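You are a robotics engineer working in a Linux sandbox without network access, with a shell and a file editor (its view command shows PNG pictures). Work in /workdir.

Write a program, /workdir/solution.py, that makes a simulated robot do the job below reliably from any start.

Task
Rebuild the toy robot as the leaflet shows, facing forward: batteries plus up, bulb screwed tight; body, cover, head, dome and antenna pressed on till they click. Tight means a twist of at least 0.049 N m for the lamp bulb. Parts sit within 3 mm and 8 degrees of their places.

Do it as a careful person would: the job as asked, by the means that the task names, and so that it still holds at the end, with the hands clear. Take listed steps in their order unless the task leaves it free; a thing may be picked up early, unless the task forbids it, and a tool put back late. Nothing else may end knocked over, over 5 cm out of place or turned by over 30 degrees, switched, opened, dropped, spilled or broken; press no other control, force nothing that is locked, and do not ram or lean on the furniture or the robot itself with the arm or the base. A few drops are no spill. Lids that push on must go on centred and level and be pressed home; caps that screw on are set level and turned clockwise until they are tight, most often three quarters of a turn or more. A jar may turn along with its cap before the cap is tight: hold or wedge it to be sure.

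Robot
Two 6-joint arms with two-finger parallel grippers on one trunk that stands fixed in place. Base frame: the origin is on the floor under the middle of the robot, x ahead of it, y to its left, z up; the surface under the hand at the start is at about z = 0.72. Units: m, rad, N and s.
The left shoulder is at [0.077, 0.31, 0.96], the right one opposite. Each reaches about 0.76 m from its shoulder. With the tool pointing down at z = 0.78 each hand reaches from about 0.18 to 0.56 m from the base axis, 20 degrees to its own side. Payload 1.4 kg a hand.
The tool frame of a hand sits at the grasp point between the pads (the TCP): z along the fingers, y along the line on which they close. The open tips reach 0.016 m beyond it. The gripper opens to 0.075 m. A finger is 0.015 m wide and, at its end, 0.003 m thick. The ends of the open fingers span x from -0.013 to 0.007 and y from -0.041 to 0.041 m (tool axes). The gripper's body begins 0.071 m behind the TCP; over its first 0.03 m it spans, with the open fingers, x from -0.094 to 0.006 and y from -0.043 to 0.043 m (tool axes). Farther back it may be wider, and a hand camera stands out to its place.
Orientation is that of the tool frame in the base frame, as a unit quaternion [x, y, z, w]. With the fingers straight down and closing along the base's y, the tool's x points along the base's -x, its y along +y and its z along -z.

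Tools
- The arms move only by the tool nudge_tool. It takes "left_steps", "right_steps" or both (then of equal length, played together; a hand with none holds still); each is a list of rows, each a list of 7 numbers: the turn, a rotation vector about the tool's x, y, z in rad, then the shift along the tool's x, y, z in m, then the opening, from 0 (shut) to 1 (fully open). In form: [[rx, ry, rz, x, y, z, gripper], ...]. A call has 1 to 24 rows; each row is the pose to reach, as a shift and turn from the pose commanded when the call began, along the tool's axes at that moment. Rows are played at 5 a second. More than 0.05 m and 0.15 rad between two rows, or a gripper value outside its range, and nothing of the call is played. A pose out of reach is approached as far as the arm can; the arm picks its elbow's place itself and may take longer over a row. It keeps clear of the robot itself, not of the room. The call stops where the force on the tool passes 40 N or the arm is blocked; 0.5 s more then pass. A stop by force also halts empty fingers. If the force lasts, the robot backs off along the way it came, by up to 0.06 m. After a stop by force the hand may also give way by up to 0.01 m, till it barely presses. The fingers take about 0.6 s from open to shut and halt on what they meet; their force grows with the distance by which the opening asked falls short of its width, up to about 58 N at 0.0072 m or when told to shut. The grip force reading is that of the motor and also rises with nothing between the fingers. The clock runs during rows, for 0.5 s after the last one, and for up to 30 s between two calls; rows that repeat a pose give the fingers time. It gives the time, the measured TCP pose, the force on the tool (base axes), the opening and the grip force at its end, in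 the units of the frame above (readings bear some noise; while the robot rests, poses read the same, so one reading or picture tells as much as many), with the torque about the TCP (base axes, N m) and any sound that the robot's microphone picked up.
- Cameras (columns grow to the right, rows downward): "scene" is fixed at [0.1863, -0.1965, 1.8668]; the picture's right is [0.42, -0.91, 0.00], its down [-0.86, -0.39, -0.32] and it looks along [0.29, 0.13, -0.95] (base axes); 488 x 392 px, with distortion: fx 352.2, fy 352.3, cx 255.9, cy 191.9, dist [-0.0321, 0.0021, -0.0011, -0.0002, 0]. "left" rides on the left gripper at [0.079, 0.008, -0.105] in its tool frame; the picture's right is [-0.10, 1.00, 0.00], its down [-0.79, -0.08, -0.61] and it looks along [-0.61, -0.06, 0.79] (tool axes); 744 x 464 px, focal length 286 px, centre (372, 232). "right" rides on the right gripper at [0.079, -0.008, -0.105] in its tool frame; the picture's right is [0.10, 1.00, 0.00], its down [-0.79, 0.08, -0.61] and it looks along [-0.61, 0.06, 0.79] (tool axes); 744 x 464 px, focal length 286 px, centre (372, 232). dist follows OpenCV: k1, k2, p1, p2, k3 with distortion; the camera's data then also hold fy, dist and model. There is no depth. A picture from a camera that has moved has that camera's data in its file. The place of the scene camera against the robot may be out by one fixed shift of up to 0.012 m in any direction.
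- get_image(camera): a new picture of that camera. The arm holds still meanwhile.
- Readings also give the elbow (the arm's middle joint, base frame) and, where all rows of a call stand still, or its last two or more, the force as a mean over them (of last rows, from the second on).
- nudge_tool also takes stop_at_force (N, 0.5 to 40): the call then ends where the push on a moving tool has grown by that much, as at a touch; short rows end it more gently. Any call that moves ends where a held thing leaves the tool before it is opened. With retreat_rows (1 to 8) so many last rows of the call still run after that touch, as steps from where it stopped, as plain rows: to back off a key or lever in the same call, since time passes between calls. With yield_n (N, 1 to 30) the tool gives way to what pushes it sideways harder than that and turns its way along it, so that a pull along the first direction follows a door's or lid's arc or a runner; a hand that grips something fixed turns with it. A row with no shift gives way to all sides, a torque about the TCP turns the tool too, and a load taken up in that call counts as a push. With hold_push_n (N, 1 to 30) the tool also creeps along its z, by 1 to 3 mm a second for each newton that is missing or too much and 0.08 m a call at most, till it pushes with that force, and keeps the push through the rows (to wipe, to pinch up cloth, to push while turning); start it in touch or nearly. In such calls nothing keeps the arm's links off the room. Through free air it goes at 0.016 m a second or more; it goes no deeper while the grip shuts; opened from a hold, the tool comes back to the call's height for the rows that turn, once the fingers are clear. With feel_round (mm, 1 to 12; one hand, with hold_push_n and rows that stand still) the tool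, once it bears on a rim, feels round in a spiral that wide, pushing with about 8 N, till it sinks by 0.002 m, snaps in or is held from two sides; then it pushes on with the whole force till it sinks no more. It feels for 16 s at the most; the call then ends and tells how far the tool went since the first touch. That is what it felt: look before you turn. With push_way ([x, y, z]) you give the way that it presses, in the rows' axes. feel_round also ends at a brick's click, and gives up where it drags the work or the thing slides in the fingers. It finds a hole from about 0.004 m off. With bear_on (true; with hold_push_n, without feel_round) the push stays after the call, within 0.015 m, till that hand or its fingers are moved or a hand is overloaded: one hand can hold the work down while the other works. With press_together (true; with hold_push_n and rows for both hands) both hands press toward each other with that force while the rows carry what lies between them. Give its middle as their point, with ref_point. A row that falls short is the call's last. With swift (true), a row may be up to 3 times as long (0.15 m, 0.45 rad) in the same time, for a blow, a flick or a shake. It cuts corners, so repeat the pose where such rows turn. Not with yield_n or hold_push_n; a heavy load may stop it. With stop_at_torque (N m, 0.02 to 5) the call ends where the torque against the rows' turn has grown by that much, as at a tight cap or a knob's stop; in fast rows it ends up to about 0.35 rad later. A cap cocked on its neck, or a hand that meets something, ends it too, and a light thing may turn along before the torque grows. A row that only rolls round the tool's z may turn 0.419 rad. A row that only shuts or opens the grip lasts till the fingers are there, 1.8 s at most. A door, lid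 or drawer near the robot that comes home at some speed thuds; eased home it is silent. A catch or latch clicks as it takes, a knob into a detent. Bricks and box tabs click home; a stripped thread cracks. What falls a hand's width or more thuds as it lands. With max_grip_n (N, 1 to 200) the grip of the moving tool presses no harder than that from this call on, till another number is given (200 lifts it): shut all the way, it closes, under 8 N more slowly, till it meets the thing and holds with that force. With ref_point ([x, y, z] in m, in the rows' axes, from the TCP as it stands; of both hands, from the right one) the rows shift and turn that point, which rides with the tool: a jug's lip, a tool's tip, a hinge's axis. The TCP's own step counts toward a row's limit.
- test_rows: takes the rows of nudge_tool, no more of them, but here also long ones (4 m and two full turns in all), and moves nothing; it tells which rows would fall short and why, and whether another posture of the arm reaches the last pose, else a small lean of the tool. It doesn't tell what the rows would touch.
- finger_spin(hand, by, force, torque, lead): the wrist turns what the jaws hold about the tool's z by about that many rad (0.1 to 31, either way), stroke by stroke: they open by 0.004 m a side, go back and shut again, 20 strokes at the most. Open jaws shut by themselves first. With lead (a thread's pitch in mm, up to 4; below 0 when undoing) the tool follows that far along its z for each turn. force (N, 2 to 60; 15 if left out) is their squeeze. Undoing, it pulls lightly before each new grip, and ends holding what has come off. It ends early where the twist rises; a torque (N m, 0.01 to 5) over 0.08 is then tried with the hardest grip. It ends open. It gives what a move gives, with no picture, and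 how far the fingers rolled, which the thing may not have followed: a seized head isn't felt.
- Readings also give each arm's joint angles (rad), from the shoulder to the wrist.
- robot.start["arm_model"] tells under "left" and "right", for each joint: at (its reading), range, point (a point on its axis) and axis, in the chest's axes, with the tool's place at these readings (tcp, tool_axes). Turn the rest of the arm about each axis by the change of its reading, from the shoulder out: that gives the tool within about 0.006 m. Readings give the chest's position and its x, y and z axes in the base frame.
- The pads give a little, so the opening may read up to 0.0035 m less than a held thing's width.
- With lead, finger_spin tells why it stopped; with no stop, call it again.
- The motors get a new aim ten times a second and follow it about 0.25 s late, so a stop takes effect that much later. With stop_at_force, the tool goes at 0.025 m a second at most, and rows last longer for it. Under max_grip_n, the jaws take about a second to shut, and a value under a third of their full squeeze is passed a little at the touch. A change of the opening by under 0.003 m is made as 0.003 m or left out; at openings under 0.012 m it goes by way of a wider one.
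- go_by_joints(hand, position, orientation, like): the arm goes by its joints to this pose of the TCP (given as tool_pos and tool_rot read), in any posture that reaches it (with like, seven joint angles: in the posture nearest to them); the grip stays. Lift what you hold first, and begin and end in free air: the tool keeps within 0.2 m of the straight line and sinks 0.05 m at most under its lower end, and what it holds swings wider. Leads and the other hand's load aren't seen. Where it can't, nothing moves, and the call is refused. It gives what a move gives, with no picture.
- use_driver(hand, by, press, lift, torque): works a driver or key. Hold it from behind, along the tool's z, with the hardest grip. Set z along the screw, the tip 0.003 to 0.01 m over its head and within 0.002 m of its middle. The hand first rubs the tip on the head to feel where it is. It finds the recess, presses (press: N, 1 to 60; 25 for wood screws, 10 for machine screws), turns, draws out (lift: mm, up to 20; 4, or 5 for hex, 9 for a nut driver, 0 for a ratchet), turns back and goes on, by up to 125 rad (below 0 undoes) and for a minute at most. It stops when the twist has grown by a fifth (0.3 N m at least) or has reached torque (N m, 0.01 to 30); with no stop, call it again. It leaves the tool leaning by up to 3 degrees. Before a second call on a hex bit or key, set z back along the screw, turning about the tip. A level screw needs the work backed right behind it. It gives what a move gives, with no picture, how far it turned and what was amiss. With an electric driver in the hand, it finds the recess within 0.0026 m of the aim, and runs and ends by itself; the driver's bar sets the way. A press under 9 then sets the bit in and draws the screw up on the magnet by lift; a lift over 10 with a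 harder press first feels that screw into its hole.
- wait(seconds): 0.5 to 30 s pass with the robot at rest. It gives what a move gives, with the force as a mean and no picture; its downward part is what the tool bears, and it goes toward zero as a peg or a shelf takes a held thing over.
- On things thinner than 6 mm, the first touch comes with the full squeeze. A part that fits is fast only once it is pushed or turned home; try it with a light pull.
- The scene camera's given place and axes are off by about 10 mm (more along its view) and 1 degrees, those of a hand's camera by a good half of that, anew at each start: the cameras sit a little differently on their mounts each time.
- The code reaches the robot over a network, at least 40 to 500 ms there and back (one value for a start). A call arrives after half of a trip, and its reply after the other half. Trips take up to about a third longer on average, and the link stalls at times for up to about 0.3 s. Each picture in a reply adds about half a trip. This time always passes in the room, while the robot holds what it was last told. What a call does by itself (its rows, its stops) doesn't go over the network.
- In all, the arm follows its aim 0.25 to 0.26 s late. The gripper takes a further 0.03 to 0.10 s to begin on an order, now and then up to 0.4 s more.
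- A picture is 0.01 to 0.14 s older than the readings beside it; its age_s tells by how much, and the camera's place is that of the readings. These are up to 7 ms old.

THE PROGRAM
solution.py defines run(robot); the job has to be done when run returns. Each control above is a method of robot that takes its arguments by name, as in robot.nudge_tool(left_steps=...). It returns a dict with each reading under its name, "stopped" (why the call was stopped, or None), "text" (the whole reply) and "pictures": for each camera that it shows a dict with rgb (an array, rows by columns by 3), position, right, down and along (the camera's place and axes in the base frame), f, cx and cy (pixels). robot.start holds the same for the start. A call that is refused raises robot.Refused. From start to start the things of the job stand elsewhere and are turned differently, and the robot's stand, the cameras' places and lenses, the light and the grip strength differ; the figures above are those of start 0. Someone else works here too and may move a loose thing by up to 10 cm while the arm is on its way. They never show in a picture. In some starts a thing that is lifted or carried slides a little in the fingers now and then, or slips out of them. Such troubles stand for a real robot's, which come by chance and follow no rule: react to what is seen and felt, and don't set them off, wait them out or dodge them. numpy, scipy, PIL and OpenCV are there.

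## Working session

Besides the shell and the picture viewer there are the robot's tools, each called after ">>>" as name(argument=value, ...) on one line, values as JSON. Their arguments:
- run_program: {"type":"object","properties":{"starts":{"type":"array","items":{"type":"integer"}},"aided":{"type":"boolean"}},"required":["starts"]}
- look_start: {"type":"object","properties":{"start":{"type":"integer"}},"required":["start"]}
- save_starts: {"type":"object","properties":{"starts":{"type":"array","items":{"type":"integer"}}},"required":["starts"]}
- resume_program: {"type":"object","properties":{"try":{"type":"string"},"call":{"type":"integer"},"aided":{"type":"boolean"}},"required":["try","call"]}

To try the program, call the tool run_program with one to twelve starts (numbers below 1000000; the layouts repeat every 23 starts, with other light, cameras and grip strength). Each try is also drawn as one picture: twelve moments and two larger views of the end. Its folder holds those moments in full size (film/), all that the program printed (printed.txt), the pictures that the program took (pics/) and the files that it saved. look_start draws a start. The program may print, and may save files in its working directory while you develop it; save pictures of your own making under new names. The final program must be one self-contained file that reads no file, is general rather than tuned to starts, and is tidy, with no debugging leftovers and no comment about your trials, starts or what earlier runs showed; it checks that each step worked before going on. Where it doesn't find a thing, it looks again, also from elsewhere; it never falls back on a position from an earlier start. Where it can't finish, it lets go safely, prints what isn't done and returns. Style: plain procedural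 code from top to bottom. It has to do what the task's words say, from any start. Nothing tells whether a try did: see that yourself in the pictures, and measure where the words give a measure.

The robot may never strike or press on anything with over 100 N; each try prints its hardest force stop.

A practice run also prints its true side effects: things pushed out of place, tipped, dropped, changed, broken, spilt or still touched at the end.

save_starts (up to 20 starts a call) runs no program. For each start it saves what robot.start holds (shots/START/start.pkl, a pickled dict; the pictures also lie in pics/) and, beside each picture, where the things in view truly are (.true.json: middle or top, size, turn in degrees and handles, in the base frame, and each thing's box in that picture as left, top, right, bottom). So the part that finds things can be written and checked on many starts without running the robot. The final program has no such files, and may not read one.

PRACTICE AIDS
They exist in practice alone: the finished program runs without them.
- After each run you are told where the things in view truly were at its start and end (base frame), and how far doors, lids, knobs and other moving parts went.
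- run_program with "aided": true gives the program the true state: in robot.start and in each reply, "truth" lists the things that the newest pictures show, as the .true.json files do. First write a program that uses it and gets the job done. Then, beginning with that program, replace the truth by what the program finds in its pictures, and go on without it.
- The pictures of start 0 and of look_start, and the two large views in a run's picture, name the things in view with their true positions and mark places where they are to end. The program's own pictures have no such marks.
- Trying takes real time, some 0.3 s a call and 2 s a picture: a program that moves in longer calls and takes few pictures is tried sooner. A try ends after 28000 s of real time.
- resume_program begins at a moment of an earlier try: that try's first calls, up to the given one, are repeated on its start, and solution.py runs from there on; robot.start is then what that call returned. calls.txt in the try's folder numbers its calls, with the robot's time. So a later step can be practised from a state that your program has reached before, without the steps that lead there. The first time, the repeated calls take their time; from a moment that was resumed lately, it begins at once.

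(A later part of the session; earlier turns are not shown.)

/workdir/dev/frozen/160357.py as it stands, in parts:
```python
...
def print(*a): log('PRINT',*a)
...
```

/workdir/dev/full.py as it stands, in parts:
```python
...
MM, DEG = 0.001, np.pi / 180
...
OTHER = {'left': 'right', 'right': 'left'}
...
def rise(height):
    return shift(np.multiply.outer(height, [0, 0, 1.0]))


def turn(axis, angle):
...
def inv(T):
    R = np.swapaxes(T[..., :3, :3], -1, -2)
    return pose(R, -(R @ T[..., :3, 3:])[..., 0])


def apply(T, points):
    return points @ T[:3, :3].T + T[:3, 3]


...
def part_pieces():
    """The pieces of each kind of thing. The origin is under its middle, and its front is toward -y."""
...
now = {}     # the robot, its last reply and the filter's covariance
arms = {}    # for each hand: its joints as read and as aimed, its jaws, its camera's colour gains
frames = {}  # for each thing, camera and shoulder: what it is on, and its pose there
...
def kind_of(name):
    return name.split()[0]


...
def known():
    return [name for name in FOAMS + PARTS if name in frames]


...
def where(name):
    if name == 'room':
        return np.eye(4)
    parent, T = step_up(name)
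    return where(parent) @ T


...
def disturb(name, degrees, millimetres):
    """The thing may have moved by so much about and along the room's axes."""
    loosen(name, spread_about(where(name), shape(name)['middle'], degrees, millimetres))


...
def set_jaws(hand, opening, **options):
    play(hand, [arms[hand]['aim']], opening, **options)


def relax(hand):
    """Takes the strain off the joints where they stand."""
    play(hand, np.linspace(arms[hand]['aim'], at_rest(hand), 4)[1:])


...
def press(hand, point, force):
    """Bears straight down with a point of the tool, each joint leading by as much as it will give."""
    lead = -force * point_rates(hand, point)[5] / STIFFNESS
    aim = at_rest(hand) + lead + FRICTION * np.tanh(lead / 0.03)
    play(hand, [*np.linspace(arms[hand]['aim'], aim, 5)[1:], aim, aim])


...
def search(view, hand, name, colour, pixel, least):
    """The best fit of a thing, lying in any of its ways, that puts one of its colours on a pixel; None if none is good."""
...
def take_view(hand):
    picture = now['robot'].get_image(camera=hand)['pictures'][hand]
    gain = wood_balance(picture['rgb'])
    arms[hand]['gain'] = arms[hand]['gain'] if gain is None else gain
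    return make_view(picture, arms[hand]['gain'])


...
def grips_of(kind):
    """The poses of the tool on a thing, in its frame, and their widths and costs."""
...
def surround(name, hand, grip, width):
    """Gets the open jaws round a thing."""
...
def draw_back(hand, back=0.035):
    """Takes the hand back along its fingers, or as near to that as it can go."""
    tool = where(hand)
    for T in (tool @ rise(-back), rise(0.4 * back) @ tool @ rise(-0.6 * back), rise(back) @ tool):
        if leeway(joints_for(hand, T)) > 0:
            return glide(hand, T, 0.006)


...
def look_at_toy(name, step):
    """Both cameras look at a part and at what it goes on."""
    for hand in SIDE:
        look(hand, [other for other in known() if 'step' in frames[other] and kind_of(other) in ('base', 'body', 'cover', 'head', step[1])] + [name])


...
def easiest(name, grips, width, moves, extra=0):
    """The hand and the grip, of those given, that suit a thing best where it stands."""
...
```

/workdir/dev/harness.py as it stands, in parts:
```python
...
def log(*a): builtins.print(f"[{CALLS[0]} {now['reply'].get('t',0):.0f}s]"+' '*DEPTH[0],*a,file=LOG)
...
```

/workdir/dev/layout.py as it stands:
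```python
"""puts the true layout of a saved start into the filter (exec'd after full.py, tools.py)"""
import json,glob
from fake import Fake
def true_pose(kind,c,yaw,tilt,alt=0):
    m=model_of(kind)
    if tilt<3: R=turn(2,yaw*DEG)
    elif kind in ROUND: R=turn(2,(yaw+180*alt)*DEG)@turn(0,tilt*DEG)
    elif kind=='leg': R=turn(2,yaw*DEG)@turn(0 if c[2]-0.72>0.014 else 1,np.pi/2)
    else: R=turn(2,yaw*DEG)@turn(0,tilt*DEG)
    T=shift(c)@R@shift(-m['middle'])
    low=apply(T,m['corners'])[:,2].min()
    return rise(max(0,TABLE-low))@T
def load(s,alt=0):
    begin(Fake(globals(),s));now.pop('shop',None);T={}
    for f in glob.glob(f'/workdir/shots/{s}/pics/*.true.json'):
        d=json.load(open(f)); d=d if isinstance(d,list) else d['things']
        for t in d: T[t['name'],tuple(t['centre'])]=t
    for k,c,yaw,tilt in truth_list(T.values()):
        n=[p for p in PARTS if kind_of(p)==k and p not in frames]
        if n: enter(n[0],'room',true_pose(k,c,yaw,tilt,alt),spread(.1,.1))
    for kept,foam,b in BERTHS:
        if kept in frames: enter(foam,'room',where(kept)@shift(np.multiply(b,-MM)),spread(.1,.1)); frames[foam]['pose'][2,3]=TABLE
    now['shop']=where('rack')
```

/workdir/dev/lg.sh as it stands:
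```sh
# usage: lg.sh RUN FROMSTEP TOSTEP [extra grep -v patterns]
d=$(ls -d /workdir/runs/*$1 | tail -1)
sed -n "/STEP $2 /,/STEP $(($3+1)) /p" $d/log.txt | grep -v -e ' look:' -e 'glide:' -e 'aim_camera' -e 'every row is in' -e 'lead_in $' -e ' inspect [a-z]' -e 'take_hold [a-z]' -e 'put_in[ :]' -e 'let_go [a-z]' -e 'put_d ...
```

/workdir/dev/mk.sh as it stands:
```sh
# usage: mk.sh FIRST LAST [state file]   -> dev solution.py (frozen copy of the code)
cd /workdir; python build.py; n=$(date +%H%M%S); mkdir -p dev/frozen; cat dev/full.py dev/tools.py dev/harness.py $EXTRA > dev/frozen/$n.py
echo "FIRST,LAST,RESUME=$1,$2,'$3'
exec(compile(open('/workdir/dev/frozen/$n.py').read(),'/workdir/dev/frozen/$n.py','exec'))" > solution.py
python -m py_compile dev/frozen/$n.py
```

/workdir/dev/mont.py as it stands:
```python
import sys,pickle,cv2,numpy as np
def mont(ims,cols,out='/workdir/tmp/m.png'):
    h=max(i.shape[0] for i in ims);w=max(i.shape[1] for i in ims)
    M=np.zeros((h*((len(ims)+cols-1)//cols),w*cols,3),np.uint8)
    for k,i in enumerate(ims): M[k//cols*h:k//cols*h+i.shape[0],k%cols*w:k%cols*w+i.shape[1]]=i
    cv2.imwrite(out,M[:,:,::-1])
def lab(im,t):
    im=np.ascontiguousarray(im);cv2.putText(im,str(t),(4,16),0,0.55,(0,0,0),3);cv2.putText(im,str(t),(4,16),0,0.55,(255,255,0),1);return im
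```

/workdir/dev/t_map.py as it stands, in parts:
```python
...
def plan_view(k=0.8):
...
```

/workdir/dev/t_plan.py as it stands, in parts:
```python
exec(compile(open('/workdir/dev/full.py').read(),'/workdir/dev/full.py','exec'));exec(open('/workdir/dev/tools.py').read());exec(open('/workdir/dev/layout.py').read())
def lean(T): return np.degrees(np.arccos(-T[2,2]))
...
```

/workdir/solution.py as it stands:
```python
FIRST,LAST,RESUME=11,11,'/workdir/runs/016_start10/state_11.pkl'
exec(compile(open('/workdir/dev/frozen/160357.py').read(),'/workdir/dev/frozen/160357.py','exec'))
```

```bash
cd /workdir; export OMP_NUM_THREADS=1 OPENBLAS_NUM_THREADS=1; cat > dev/x_ant.py <<'E'
def tb():
    t=[t for t in TRUTH.get('now',[]) if t[0] in('antenna','base','dome')]
    return ' '.join(f"{k} {np.round(c*1e3,1).tolist()} y{y:.0f} t{tl:.0f}" for k,c,y,tl in t)
_pot=press_on_top
def press_home(hand, point):
    clicks = now['clicks']
    for force in (6, 10, 14, 18, 22, 26, 30, 34):
        if now['clicks'] == clicks:
            press(hand, point, force)
            if 'antenna' in frames and 'step' in frames['antenna']:
                take_view(OTHER[hand]); log('TRUE',tb())
    relax(hand)
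def press_on_top(name, step):
    if step[0]!='antenna': return _pot(name,step)
    grips,widths,extra=grips_of('antenna')
    keep=(widths>0.01)&(widths<0.02)&(grips[:,2,2]<-np.cos(32*DEG))
    G=(turn(2, np.arange(0, 360, 15) * DEG)[:,None]@grips[keep]).reshape(-1,4,4)
    log('grips',keep.sum(),np.round(np.degrees(np.arccos(-grips[keep][:,2,2]))),extra[keep])
    hand,grip=easiest(name,G,0.0116,[rise(0.01)],np.tile(extra[keep],24)+3*np.arccos(-G[:,2,2]))
    log('grip',hand,lean(grip),grip[:3,3])
    surround(name,hand,grip,0.0116)
    set_jaws(hand,0,max_grip_n=40)
    log('width',arms[hand]['width'])
    press_home(hand,apply(inv(where(hand))@where(name),np.zeros(3)))
    set_jaws(hand,0.026)
    draw_back(hand,0.045)
    disturb(name, 1, [0.5, 0.5, 2])
    look_at_toy(name, step); log('TRUE',tb())
E
EXTRA=dev/x_ant.py bash dev/mk.sh 12 13 '/workdir/runs/016_start10/state_11.pkl'; cp dev/full.py tmp/full_plan.py; sed 's#/workdir/dev/full.py#/workdir/tmp/full_plan.py#g' dev/t_plan.py > tmp/t_plan.py; (nice python tmp/t_plan.py $(seq 0 22) > tmp/plan_all.txt 2>&1 &)
```

```text
(no output)
```

>>> resume_program(try="016_start10", call=649, aided=true)

```text
start 10: the program ran to its end; ended at 1573 s after 160 calls; force stops 0; side effects: none; picture: runs/018_start10/film.png
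truly, at the start (base frame, m): track base middle [0.517, -0.091, 0.767], turned -99.0 degrees; robot leg middle [0.643, 0.233, 0.761], turned -170.0 degrees; robot leg middle [0.554, 0.159, 0.761], turned -107.0 degrees; battery middle [0.484, 0.265, 0.744], turned 72.0 degrees; battery middle [0.528, 0.248, 0.744], turned -49.0 degrees; dial panel middle [0.49, 0.088, 0.754], turned -90.0 degrees; robot arm middle [0.62, -0.215, 0.779], turned -90.0 degrees; robot arm middle [0.62, -0.32, 0.779], turned -90.0 degrees; robot body middle [0.601, 0.049, 0.762], turned 139.0 degrees; shoulder cover middle [0.552, -0.25, 0.751], turned -90.0 degrees; robot head middle [0.57, -0.419, 0.741], turned 135.0 degrees; lamp bulb middle [0.487, -0.305, 0.742], turned -90.0 degrees; lamp dome middle [0.388, -0.21, 0.739], turned 42.0 degrees; antenna middle [0.456, -0.433, 0.726], turned 87.0 degrees; foam block middle [0.555, -0.28, 0.762], turned -90.0 degrees; foam block middle [0.555, 0.14, 0.728], turned -90.0 degrees
truly, at the end (base frame, m): track base middle [0.337, -0.04, 0.767], turned -135.0 degrees; robot leg middle [0.351, -0.026, 0.775], turned 45.0 degrees; robot leg middle [0.323, -0.054, 0.775], turned -135.0 degrees; robot arm middle [0.379, 0.004, 0.864], turned 46.0 degrees; robot arm middle [0.294, -0.084, 0.864], turned -134.0 degrees; robot body middle [0.336, -0.04, 0.838], turned -134.0 degrees; shoulder cover middle [0.336, -0.04, 0.885], turned -134.0 degrees; robot head middle [0.337, -0.04, 0.912], turned -134.0 degrees; lamp dome middle [0.337, -0.04, 0.95], turned -73.0 degrees; antenna middle [0.337, -0.04, 0.985], turned -99.0 degrees; foam block middle [0.555, 0.14, 0.728], turned -90.0 degrees; foam block middle [0.556, -0.281, 0.762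], turned -90.0 degrees
dom92 ant68 cpu105 mem204
```

```bash
cd /workdir; W=190 bash dev/lg.sh 018_start10 12 13 bring; cat tmp/plan_all.txt
```

```text
[649] ======== STEP 12 ('dome', 'head', (0, 0, 40), 0)
[653] inspect: dome True doubt 2.1 rivals 0 est [373, -209, 739] y15 t180 true [388, -210, 739] y42 t180
[653] plan: dome cost 6.6 right w40 lean 45>45 last False to [0.32 0.12 0.74] pad [-0.  6.  7.]
[662] take_hold: width 38.5/39.6 force 17.3 off [0.0 0.0 -0.0 1.3 0.0 0.1]
[664] check_hold dome 0.76 moved [-0.1 0.3 0.1 1.3 0.0 -0.7] w38.5 est [372, -209, 769] y-0 t179 true [388, -209, 768] y43 t180
[664] plan: dome cost 5.8 right w38 lean 45>45 last False to [0.32 0.12 0.74] pad [0. 7. 9.]
[670] check_hold dome 0.80 moved [-0.2 0.1 -0.0 0.2 -0.0 -0.4] w38.5 est [331, 129, 763] y135 t90 true [347, 129, 763] y135 t90
[674] let_go: est [332, 130, 740] y135 t90 true [347, 129, 763] y135 t90
[682] inspect: dome True doubt 1.6 rivals 0 est [331, 131, 740] y134 t90 true [345, 131, 740] y134 t90
[682] plan: dome cost 2.7 left w40 lean 38>52 last True to [ 0.32 -0.04  0.93] pad [-0.  8. 19.]
[690] take_hold: width 38.5/39.6 force 17.6 off [-0.0 0.2 0.1 0.4 -0.0 0.5]
[692] check_hold dome 0.88 moved [0.0 -0.1 0.2 -0.1 0.1 -0.2] w38.5 est [330, 133, 769] y134 t90 true [343, 132, 768] y134 t90
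[692] plan: dome cost 2.0 left w38 lean 38>52 last True to [ 0.32 -0.04  0.93] pad [-0.  8. 19.]
[696] check_hold dome 0.81 moved [0.3 1.0 0.1 0.6 0.0 -0.3] w38.5 est [322, -39, 981] y-134 t2 true [337, -40, 981] y-73 t0
[701] off [-0.3 1.1 -0.1 -0.7 -0.2 31.5] doubt 0.41
[705] off [0.1 0.2 -0.2 1.2 -0.3 7.1] doubt 0.35
[711] dip: 6.7 z 931.3 F[-1.3, 1.6, 0.0]
[713] off [-0.2 0.7 -0.6 -0.0 0.1 1.4] doubt 0.32
[716] off [0.1 -0.2 -0.3 0.7 0.2 1.5] doubt 0.32
[719] let_go: est [322, -40, 951] y-134 t0 true [337, -40, 951] y-73 t1
[721] off [-0.1 -0.5 1.9 0.7 0.2 1.3] doubt 0.41
[721] press_on_top 
[732] dip: 7.0 z 971.7 F[-1.4, -0.6, 0.5]
[733] press: 6 at [322.4 -41.6 970.5] lean 6.7 F[-2.3, -1.4, 3.9]
[734] press: 10 at [322.2 -42.5 969.6] lean 6.4 F[-1.1, -1.3, 9.0]
[735] press: 14 at [321.8 -43.4 968.4] lean 6.0 F[1.3, 0.2, 14.7]
[736] press: 18 at [321.6 -44.  967.6] lean 5.8 F[1.1, 0.1, 17.5]
[737] TEXT nudge_tool heard: snap
[737] press: 22 at [320.3 -43.5 965.3] lean 5.9 F[-0.9, 0.2, 21.8]
[741] off [0.7 -0.6 2.7 0.3 0.6 -0.1] doubt 1.10
[741] ======== STEP 13 ('antenna', 'dome', (0, 0, 31), 0)
[744] inspect: antenna True doubt 3.2 rivals 0 est [440, -435, 725] y-5 t89 true [456, -433, 726] y87 t90
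[744] plan: antenna cost 6.2 right w12 lean 7>82 last True to [ 0.32 -0.04  0.96] pad [-0. 12. 11.]
[753] take_hold: width 10.9/11.6 force 25.8 off [0.0 0.1 -0.3 0.7 0.1 0.0]
[755] check_hold antenna 0.77 moved [-0.0 -1.0 0.1 0.1 0.1 1.3] w10.9 est [437, -434, 753] y-5 t88 true [453, -432, 755] y178 t90
[755] plan: antenna cost 4.1 right w11 lean 7>81 last True to [ 0.32 -0.04  0.96] pad [-0. 14. 12.]
[759] check_hold antenna 0.70 moved [0.0 -0.2 -0.1 0.2 0.0 -0.2] w10.9 est [324, -40, 1006] y-132 t1 true [339, -44, 1005] y-98 t3
[764] off [1.2 -0.5 -0.2 1.1 4.0 20.0] doubt 0.58
[770] off [0.4 -0.6 0.7 1.4 -0.0 12.2] doubt 0.43
[776] dip: 8.0 z 964.5 F[-1.3, -0.6, 0.2]
[778] off [-0.8 -2.1 0.5 0.0 0.4 3.5] doubt 0.36
[781] off [1.1 0.8 1.1 -0.9 0.7 2.9] doubt 0.57
[784] let_go: est [322, -39, 988] y-130 t2 true [337, -40, 988] y-98 t0
[786] off [1.0 0.6 3.8 -0.0 0.2 1.4] doubt 0.47
[786] grips 90 [30. 23. 15.  8.  0.  7. 15. 22. 30. 30. 23. 15.  8.  0.  7. 15. 22. 30. 30. 23. 15.  8.  0.  7. 15. 22. 30. 30. 23. 15.  8.  0.  7. 15. 22. 30. 30. 23. 15.  8.  0.  7. 15. 22
 15.  8.  0.  7. 15. 22. 30. 30. 23. 15.  8.  0.  7. 15. 22. 30. 30. 23. 15.  8.  0.  7. 15. 22. 30. 30. 23. 15.  8.  0.  7. 15. 22. 30. 30. 23. 15.  8.  0.  7. 15. 22. 30.] [0.  0.  0.  0. 
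 0.  0.  0.  0.  0.  0.  0.  0.2 0.2 0.2 0.2 0.2 0.2 0.2 0.2 0.2 0.5 0.5 0.5 0.5 0.5 0.5 0.5 0.5 0.5 0.8 0.8 0.8 0.8 0.8 0.8 0.8 0.8 0.8 0.8 0.8 0.8 0.8 0.8 0.8 0.8 0.8 0.8]
[786] grip right 14.999999999999996 [0.   0.   0.02]
[796] width 0.0109
[797] press: 6 at [321.5 -39.3 961.5] lean 15.3 F[1.7, 1.4, 7.1]
[798] TRUE base [337.0, -40.0, 767.0] y-135 t0 dome [337.0, -40.0, 950.0] y-73 t0 antenna [336.0, -40.0, 986.0] y-99 t1
[799] press: 10 at [321.2 -39.9 960.5] lean 15.1 F[1.5, 1.2, 11.9]
[800] TRUE base [337.0, -40.0, 767.0] y-135 t0 dome [337.0, -40.0, 950.0] y-73 t0 antenna [336.0, -40.0, 986.0] y-99 t1
[801] press: 14 at [320.8 -39.6 959.8] lean 15.0 F[-1.1, -0.1, 13.1]
[802] TRUE base [337.0, -40.0, 767.0] y-135 t0 dome [337.0, -40.0, 950.0] y-73 t0 antenna [336.0, -40.0, 986.0] y-99 t1
[803] TEXT nudge_tool heard: snap
[803] press: 18 at [320.4 -39.1 958.2] lean 15.0 F[-0.2, -0.5, 17.3]
[804] TRUE base [337.0, -40.0, 767.0] y-135 t0 dome [336.0, -40.0, 950.0] y-73 t0 antenna [336.0, -40.0, 985.0] y-99 t1
[809] off [-0.4 0.3 5.5 -0.2 -0.1 0.4] doubt 0.86
[809] TRUE base [337.0, -40.0, 767.0] y-135 t0 dome [337.0, -40.0, 950.0] y-73 t0 antenna [337.0, -40.0, 985.0] y-99 t0
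0 cpu84 base 1.0 r48:38>38 | leg 0.0 l30:0>0 | leg 0.0 l30:8>8 | body NONE | batt 0.6 l14:7>7 | batt 0.5 l14:0>0 | pane 0.3 l4:0>0 | cove 0.2 r52:0>0 | arm 2.8 r40:22>22 | arm 3.6 r40:30>30 | head 0.5 r56:0>0 | bulb 3.8 r15:8>83 | dome 0.3 r40:8>8 | ante 4.6 r12:45>45
1 cpu192 base 0.1 r48:15>15 | leg 0.1 l30:15>15 | leg 2.1 l30:30>60 | body 7.1 r70:60>30 r53:60>30 | batt 0.6 l14:7>7 | batt 0.5 l14:0>0 | pane 0.5 r4:15>15 | cove 0.2 r52:0>0 | arm 2.8 r40:22>22 | arm 3.6 r40:30>30 | head 9.0 r56:45>45 r56:52>38 | bulb 8.0 r15:15>15 l15:8>83 | dome 5.6 r40:24>23 r40:38>52 | ante 9.7 r12:0>0 r12:45>45
2 cpu138 base 0.3 r48:23>23 | leg 0.0 l30:0>0 | leg 0.3 l30:8>8 | body 6.6 l70:45>45 r53:45>45 | batt 0.6 l14:7>7 | batt 0.5 l14:0>0 | pane 0.3 l4:0>0 | cove 0.2 r52:0>0 | arm 2.8 r40:22>22 | arm 3.6 r40:30>30 | head 3.9 r56:12>45 r44:7>7 | bulb 7.7 r15:0>0 r15:8>83 | dome 0.3 r40:8>8 | ante 5.4 r12:8>83
3 cpu106 base 1.0 r48:38>38 | leg 0.0 l30:0>0 | leg 0.3 l30:23>23 | body 8.1 l70:38>52 l53:45>45 l53:0>0 | batt 0.6 l14:7>7 | batt 0.5 l14:0>0 | pane 0.3 l4:0>0 | cove 0.2 r52:0>0 | arm 2.8 r40:22>22 | arm 3.6 r40:30>30 | head 0.3 r44:15>15 | bulb 3.8 r15:8>83 | dome 5.6 r40:24>23 r40:38>52 | ante 4.6 r12:45>45
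4 cpu84 base 0.5 r48:30>30 | leg 0.0 l30:0>0 | leg 1.0 l30:38>38 | body 6.6 r70:52>38 l53:45>45 | batt 0.6 l14:7>7 | batt 0.5 l14:0>0 | pane 0.4 r4:7>7 | cove 0.2 r52:0>0 | arm 2.8 r40:22>22 | arm 3.6 r40:30>30 | head 0.6 r44:0>0 | bulb 4.0 r15:0>90 | dome 0.3 r40:8>8 | ante 5.5 r12:8>83
5 cpu141 base 0.5 r48:30>30 | leg 0.0 l30:0>0 | leg 0.1 l30:15>15 | body 7.1 l70:45>45 r53:45>45 | batt 0.6 l14:7>7 | batt 0.5 l14:0>0 | pane 0.3 l4:0>0 | cove 0.3 r52:0>0 | arm 2.8 r40:22>22 | arm 3.6 r40:30>30 | head 3.0 r44:29>15 r44:7>7 | bulb 9.6 r29:15>0 l15:8>83 | dome 0.3 r40:8>8 | ante 5.4 r12:8>83
```

```bash
cd /workdir; export OMP_NUM_THREADS=1 OPENBLAS_NUM_THREADS=1; cat > dev/plan_view.py <<'E'
exec(open('/workdir/dev/full.py').read());exec(open('/workdir/dev/tools.py').read());exec(open('/workdir/dev/layout.py').read())
COL=dict(any=(90,90,90),grey=(170,170,170),dark=(40,40,40),red=(220,40,40),teal=(0,140,150),orange=(255,150,0),yellow=(230,230,0),green=(0,170,0),cream=(240,230,190),steel=(120,120,160),glass=(150,210,255),stripe=(60,60,60))
def draw(title,S=620):
    im=np.full((int(.56*S),int(1.14*S),3),235,np.uint8)
    px=lambda p:np.round(np.c_[(0.5-p[:,1])*S,(0.8-p[:,0])*S]*8).astype(np.int32)
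    for y in(.3,-.3):
        for r in(.5,.665): cv2.circle(im,tuple(px(np.array([[.06,y]]))[0].tolist()),int(r*S*8),(200,200,200),1,cv2.LINE_AA,3)
    L=[(apply(where(n),c),p['colour']) for n in known() for p,c in [(p,p['points']) for p in part_pieces()[kind_of(n)] if 'points' in p]]
    L+=[(apply(now['shop'],p['points'])*[1,1,0],'cream') for p in part_pieces()['shop']]
    for c,col in sorted(L,key=lambda a:a[0][:,2].max()):
        h=cv2.convexHull(px(c));cv2.fillConvexPoly(im,h,COL[col],cv2.LINE_AA,3)
    for n in ['body']:
        if n in frames:
            T=where(n);cv2.arrowedLine(im,*[tuple(p.tolist()) for p in px(apply(T,np.array([[0,0,0.0],[0,0,.07]])))],(0,0,0),1,cv2.LINE_AA,3)
            cv2.arrowedLine(im,*[tuple(p.tolist()) for p in px(apply(T,np.array([[0,0,0.035],[0,-.04,.035]])))],(255,255,0),1,cv2.LINE_AA,3)
    return lab(im,title)
if __name__=='__main__':
    ims=[]
    for s in map(int,sys.argv[1:]): load(s);ims.append(draw(str(s)))
    mont(ims,2)
E
python dev/plan_view.py 0 8 20 22 16 17 7 12; cp tmp/m.png tmp/m1.png;  python dev/plan_view.py 14 15 21 11 5 1 9 19
```

```text
(no output)
```

View /workdir/tmp/m1.png

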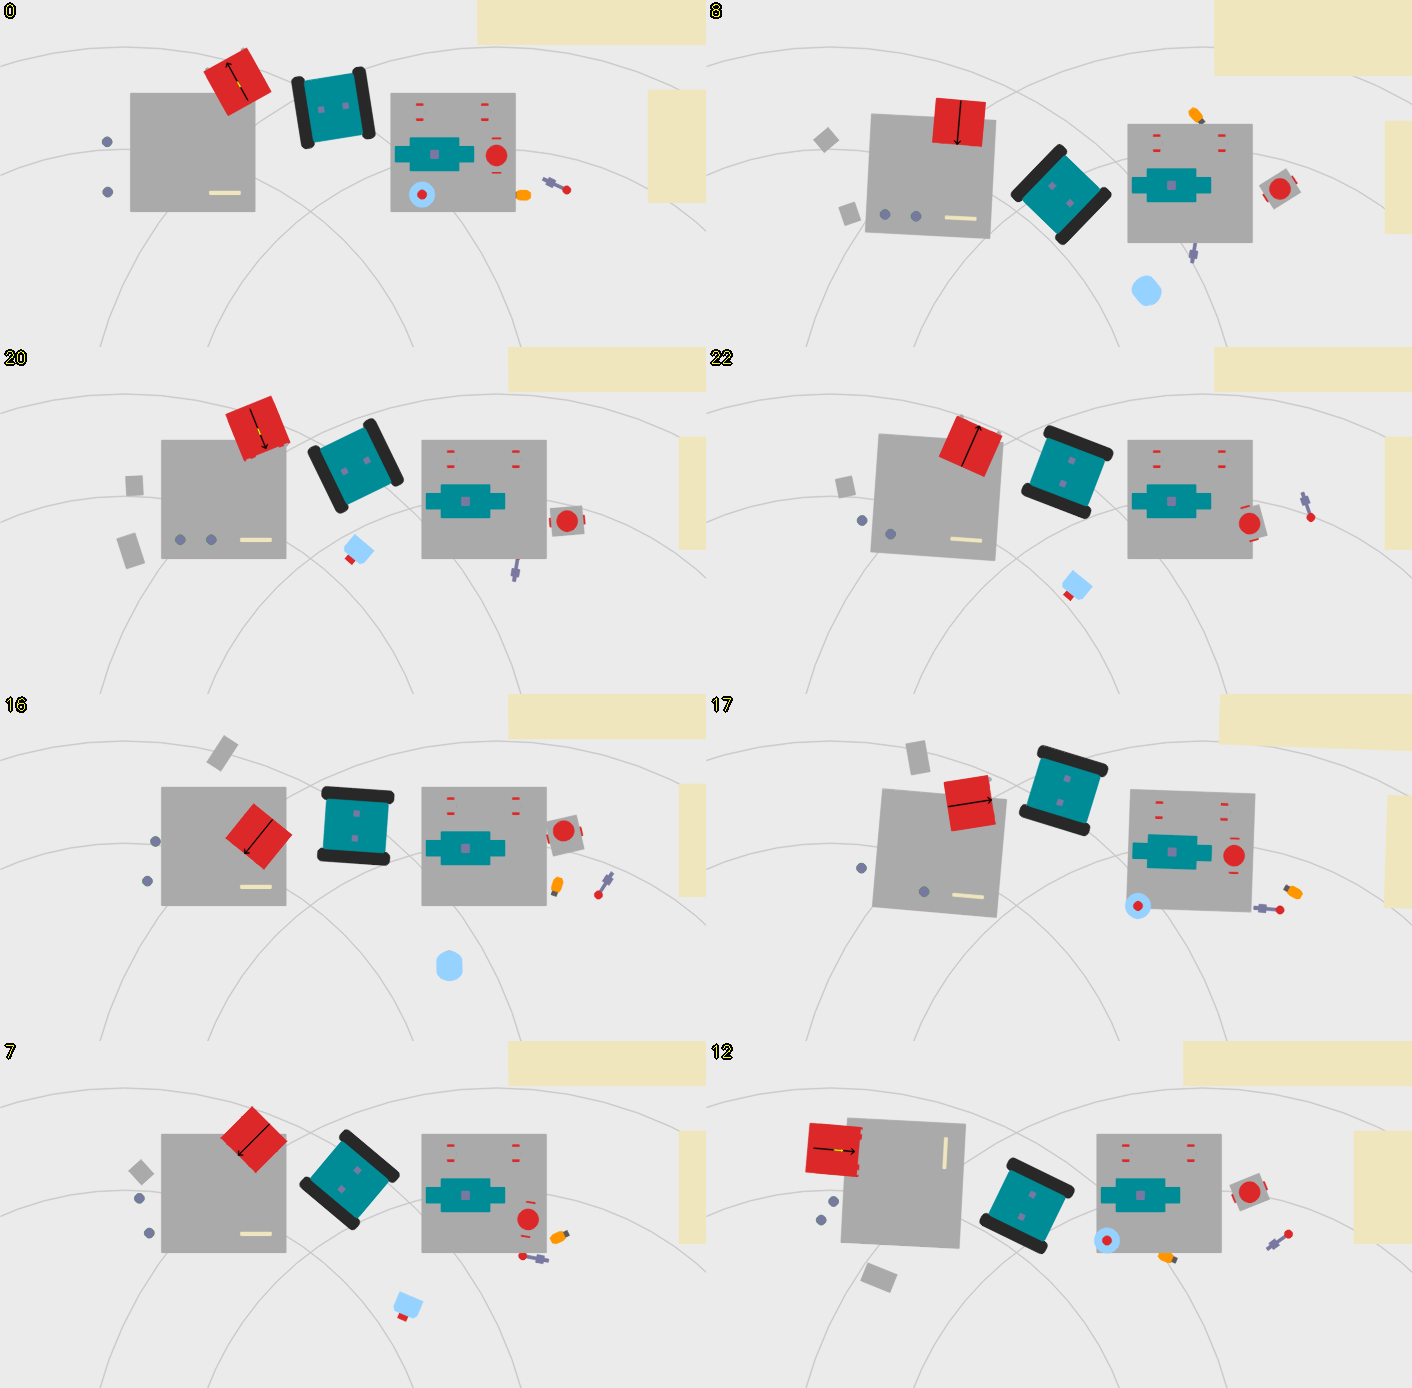

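View /workdir/tmp/m.png

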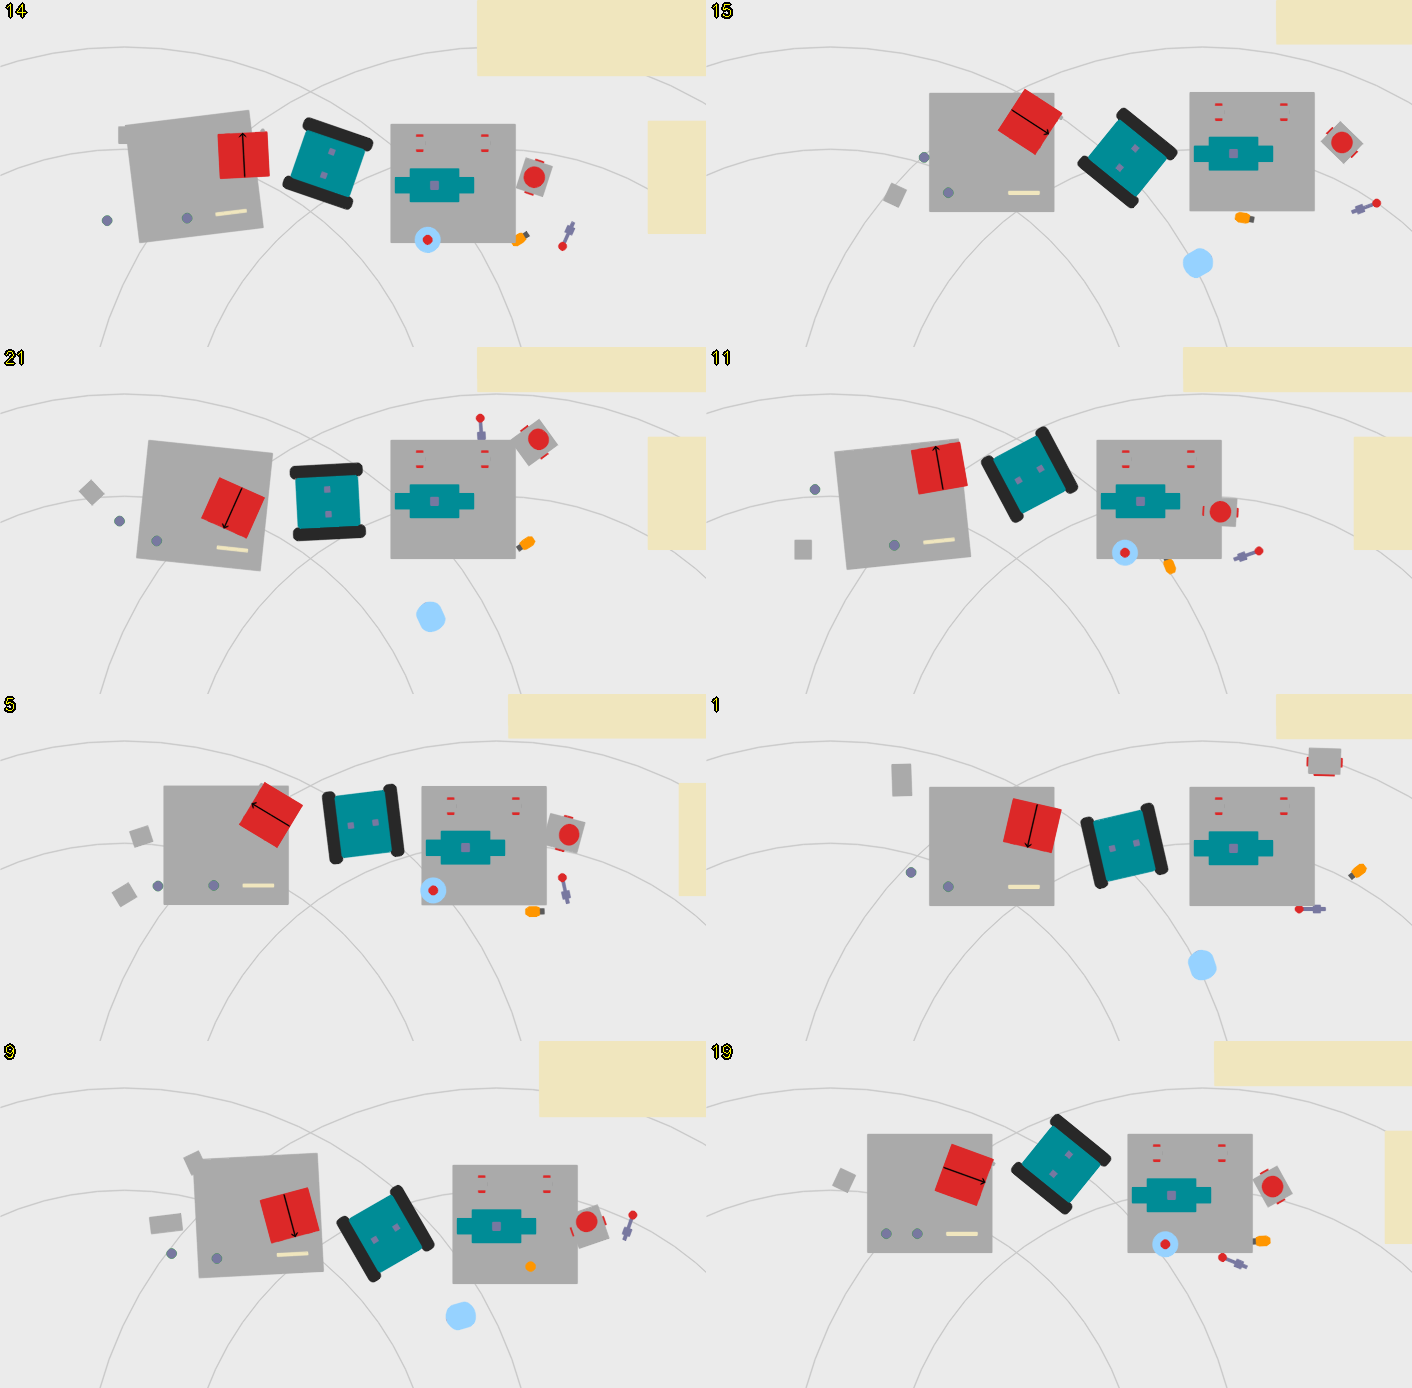

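```bash
cd /workdir; cat tmp/plan_all.txt | tail -n +7 | sed -e 's/ | batt[^|]*| batt[^|]*| pane[^|]*| cove[^|]*| arm[^|]*| arm[^|]*//' ; for d in runs/01[1-6]_*; do grep -h -e 'PRINT' -e thud $d/log.txt 2>/dev/null | sed -e "s#^#$(basename $d) #" -e 's/PRINT Trying again://' | cut -c1-110; done | grep -v 'no clear way' | head -50; python - <<'E'
import re,glob
for f in sorted(glob.glob('/workdir/runs/01[1-8]_*/log.txt')):
    for l in open(f):
        m=re.search(r'check_hold (.*?) ([\d.]+) moved \[(.*?)\]',l)
        if m:
            v=[float(x) for x in m[3].split()]
            if max(map(abs,v[:3]))>3.5 or max(map(abs,v[3:]))>3 or float(m[2])<0.5: print(f.split('/')[3],l.strip()[:150])
E
```

```text
6 cpu87 base 0.3 r48:22>22 | leg 0.0 l30:0>0 | leg 0.1 l30:8>8 | body 7.4 l70:45>45 r53:45>45| head 0.8 r56:11>8 | bulb 3.8 r15:8>83 | dome 2.7 r40:30>60 | ante 5.1 r12:30>60
011_start9 [62 124s]  the fingers did not get round the leg.
014_start1 [69 130s]  the right camera has no view of the place.
014_start1 [71 135s]  the right camera has no view of the place.
014_start1 [73 140s]  the right camera has no view of the place.
014_start1 [75 145s]  the right camera has no view of the place.
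014_start10 [107 222s]  the right camera has no view of the place.
014_start10 [109 228s]  the right camera has no view of the place.
014_start10 [111 233s]  the right camera has no view of the place.
014_start10 [113 238s]  the right camera has no view of the place.
014_start105 [73 193s] PRINT The left arm could not be eased.
014_start2 [148 304s]  the body is not where it was.
014_start2 [176 378s]  the body cannot be gripped as it lies.
014_start2 [178 380s]  the body cannot be gripped as it lies.
014_start3 [71 162s]  the right camera has no view of the place.
014_start3 [73 168s]  the right camera has no view of the place.
014_start3 [75 174s]  the right camera has no view of the place.
014_start3 [77 180s]  the right camera has no view of the place.
014_start4 [124 253s]  the right camera has no view of the place.
014_start4 [126 258s]  the right camera has no view of the place.
014_start4 [128 262s]  the right camera has no view of the place.
014_start4 [130 267s]  the right camera has no view of the place.
016_start19 [333 589s]  the body does not go in.
016_start19 [427 754s]  the body does not go in.
016_start2 [179 316s]  the fingers did not get round the body.
016_start2 [190 342s]  the fingers did not get round the body.
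016_start2 [364 708s]  the body does not go in.
016_start22 [176 333s]  the body cannot be gripped as it lies.
016_start22 [179 338s]  the body cannot be gripped as it lies.
016_start22 [182 341s]  the body cannot be gripped as it lies.
016_start22 [185 344s]  the body cannot be gripped as it lies.
016_start22 [188 347s]  the body cannot be gripped as it lies.
016_start22 [191 350s]  the body cannot be gripped as it lies.
016_start4 [706 1339s]  the arm does not go in.
016_start9 [107 147s]  the right camera has no view of the place.
016_start9 [122 153s]  the right camera has no view of the place.
016_start9 [238 374s]   TEXT nudge_tool heard: thud
016_start9 [371 538s]  no body is to be seen.
016_start9 [500 689s]  no body is to be seen.
016_start9 [629 841s]  no body is to be seen.
016_start9 [758 992s]  no body is to be seen.
016_start9 [887 1143s]  no body is to be seen.
011_start10 [72 167s]  check_hold leg 1 0.49 moved [-0.0 1.2 0.1 0.3 0.0 0.2] w29.6 est [303, -61, 851] y-135 t1 true [318, -59, 852] y-135 t1
011_start7 [50 89s]  check_hold base 0.80 moved [-0.5 -4.4 -0.2 0.3 0.0 3.6] w47.9 est [315, -41, 771] y-135 t3 true [314, -43, 770] y-135 t3
011_start9 [83 223s]  check_hold leg 1 0.49 moved [0.0 -0.3 -0.1 2.0 -0.0 1.6] w25.4 est [329, 131, 762] y0 t179 true [326, 136, 761] y1 t5
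011_start9 [268 696s]  check_hold leg 2 0.49 moved [0.0 0.1 0.0 0.1 -0.0 -0.0] w29.6 est [329, -30, 846] y-135 t1 true [328, -26, 846] y-136 t2
014_start10 [113 238s]  check_hold leg 2 0.49 moved [0.0 -0.0 0.0 0.0 -0.0 -0.0] w29.6 est [338, -23, 853] y-135 t0 true [351, -19, 854] y45 t0
014_start4 [124 253s]  check_hold leg 2 0.46 moved [-0.0 -0.2 -0.0 -0.0 0.0 -0.0] w29.7 est [336, -26, 852] y-135 t0 true [338, -23, 852] y-135 t1
014_start4 [126 258s]  check_hold leg 2 0.47 moved [-0.0 -0.2 -0.0 -0.1 0.0 -0.0] w29.7 est [336, -25, 851] y-135 t1 true [337, -22, 851] y-135 t1
014_start4 [128 262s]  check_hold leg 2 0.48 moved [-0.0 -0.2 -0.0 -0.0 0.0 -0.0] w29.7 est [335, -25, 851] y-135 t1 true [338, -22, 851] y-135 t1
014_start4 [130 267s]  check_hold leg 2 0.49 moved [-0.0 -0.0 -0.0 -0.0 0.0 0.0] w29.7 est [336, -25, 851] y-135 t1 true [338, -22, 851] y-135 t1
016_start19 [97 154s]  check_hold leg 1 0.48 moved [-0.0 -0.5 -0.0 1.2 0.0 1.8] w29.6 est [308, -54, 850] y-135 t0 true [319, -52, 847] y46 t0
016_start19 [246 437s]  check_hold body 0.49 moved [-0.0 -1.5 0.1 -0.8 0.1 0.0] w52.6 est [320, -38, 862] y-135 t1 true [329, -37, 857] y-136 t5
016_start2 [205 375s] check_hold body 0.85 moved [-2.5 -0.7 1.0 -3.5 0.1 2.8] w70.3 est [608, 35, 794] y172 t88 true [616, 40, 794] y173 t88
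016_start4 [154 271s]  check_hold leg 2 0.47 moved [0.0 -0.4 -0.0 -0.1 -0.0 -0.0] w29.7 est [335, -25, 852] y-135 t1 true [331, -26, 851] y-135 t1
016_start9 [125 176s]  check_hold leg 1 0.48 moved [0.0 0.3 0.0 0.1 0.0 0.0] w25.5 est [329, 129, 766] y180 t0 true [324, 135, 766] y0 t3
```

View /workdir/runs/018_start10/film.png

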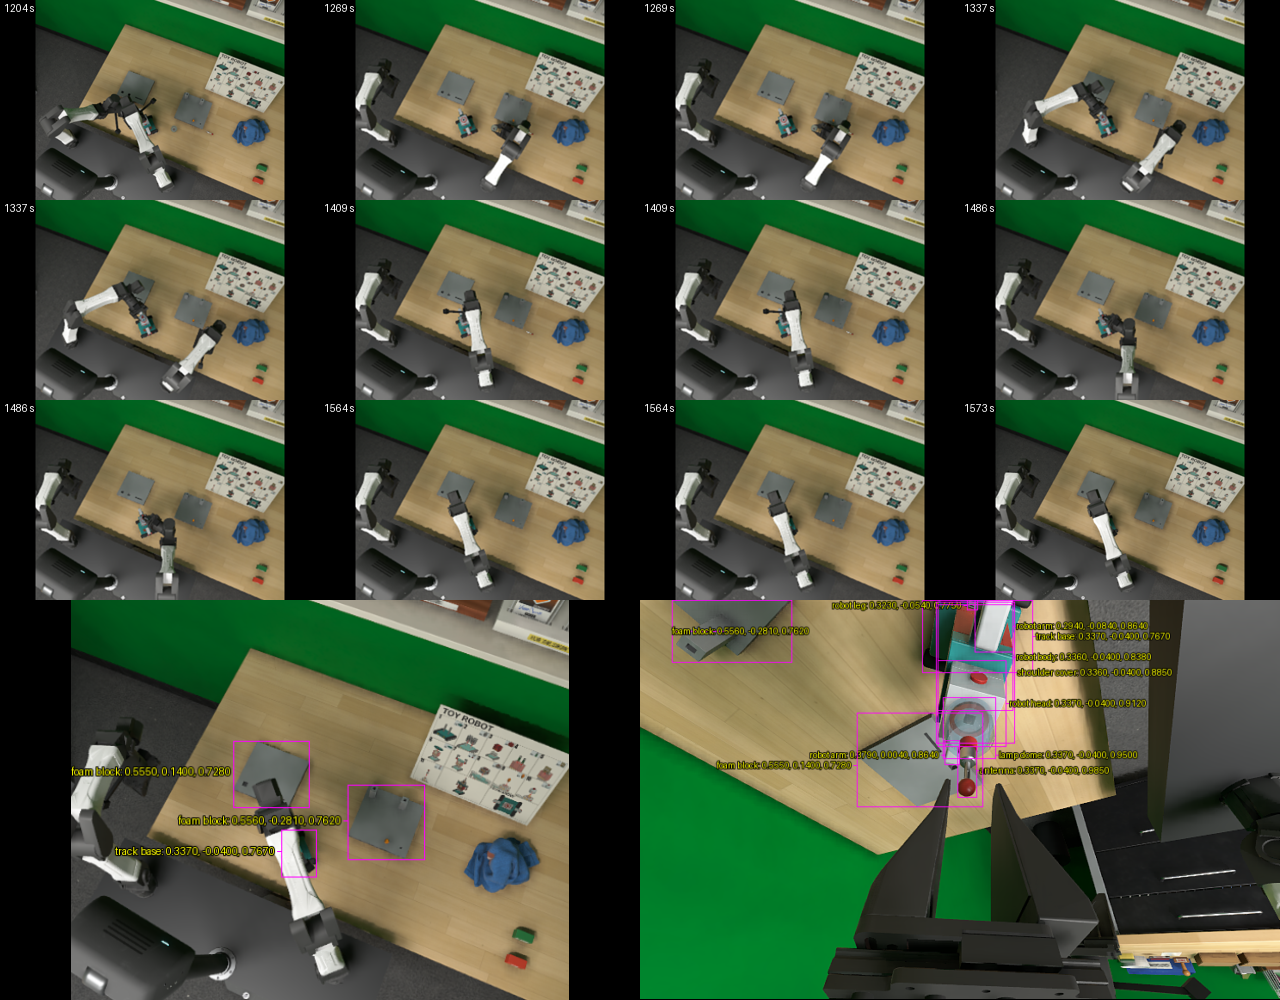

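```bash
cd /workdir
cat > dev/dips.py <<'E'
import re,glob,sys
for f in sorted(sum([glob.glob(f'/workdir/runs/{a}*/log.txt') for a in sys.argv[1:]],[])):
    L=open(f).read().split('\n');out=[];cur=None
    for i,l in enumerate(L):
        if re.search(r'\] +put_in [a-z]',l): out.append('| '+l.split('put_in ')[1][:3])
        m=re.search(r'dip: ([\d.]+)',l)
        if m:
            for k in L[i+1:i+6]:
                n=re.search(r'look_at_toy: off \[(.*?)\]',k)
                if n: v=n[1].split();out.append(','.join(v[3:]));break
                if 'press' in k: break
    print(f.split('/')[3][9:],' '.join(out)[:int(__import__('os').environ.get('W',700))])
E
python dev/dips.py 016_start10 016_start4; sed -n '/^\[17[0-9] /p' runs/016_start2/log.txt | grep -v ' look:' | cut -c1-150 | head -12
```

```text
10 | leg 0.2,-1.0,62.0 -0.7,-1.0,61.9 | leg 0.0,-0.7,61.9 | bod -0.2,-0.4,9.4 | bat 0.5,0.2,46.7 | bat 0.4,0.1,45.8 | pan -0.0,-0.3,59.6 -0.5,-0.4,52.9 | cov 0.4,-0.1,2.1 | arm 1.3,0.7,5.8 | arm 1.4,-1.3,6.6 | hea 0.1,0.1,8.5 -0.0,0.0,8.2 -0.2,0.0,8.0 | bul 0.1,-0.0,3.6 | dom -0.1,0.2,1.8 0.0,0.3,1.8 -0.1,0.4,1.7 | ant -0.5,-0.7,5.6
4 | leg 0.8,-0.8,62.9 0.3,-0.7,61.7 | leg 0.9,-0.3,63.3 0.3,-0.4,62.9 0.2,-0.7,59.0 | bod 1.3,-0.2,14.0 0.7,-1.0,12.4 0.5,-0.8,12.5 0.4,-0.8,12.6 0.8,-0.6,13.0 1.1,-0.3,13.3 0.1,-1.7,10.8 | bat -0.4,0.1,45.4 | bat -1.6,-2.4,45.0 | pan -0.6,-0.5,60.9 -1.1,-0.6,61.1 -1.6,0.1,61.2 -0.7,-0.6,61.4 -1.1,-0.2,61.4 2.7,-2.9,64.3 -0.3,-1.2,57.6 | cov 0.9,-1.2,1.1 | arm -1.5,0.2,16.2 -2.0,0.3,16.5 -2.2,0.9,16.7 -2.1,0.1,16.9 -2.1,0.2,16.9 -1.9,0.2,17.0 -1.9,0.5,17.1 -1.2,0.9,17.0 -0.9,1.3,17.0 -1.1,1.2,17.1 | arm
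[172 300s]   glide: [0.4 0.5 -0.2 -2.2 1.1 -2.6] F[1.5, -1.8, -0.3]
[174 305s]  bring 3 [0.1 0.0 -0.7 3.9 -2.4 -6.6] > [0.1 -0.3 -0.1 1.0 -0.1 -0.8]
[178 312s]  bring 3 [0.2 -0.4 -0.0 1.2 0.7 -0.7] > [0.6 -0.6 0.1 0.6 0.1 -0.5]
[179 316s]  glide: [1.7 4.6 0.2 -15.0 9.0 -27.3] F[1.1, -1.0, 3.5]
[179 316s] PRINT Trying again: the fingers did not get round the body.
[179 316s] recover 
```

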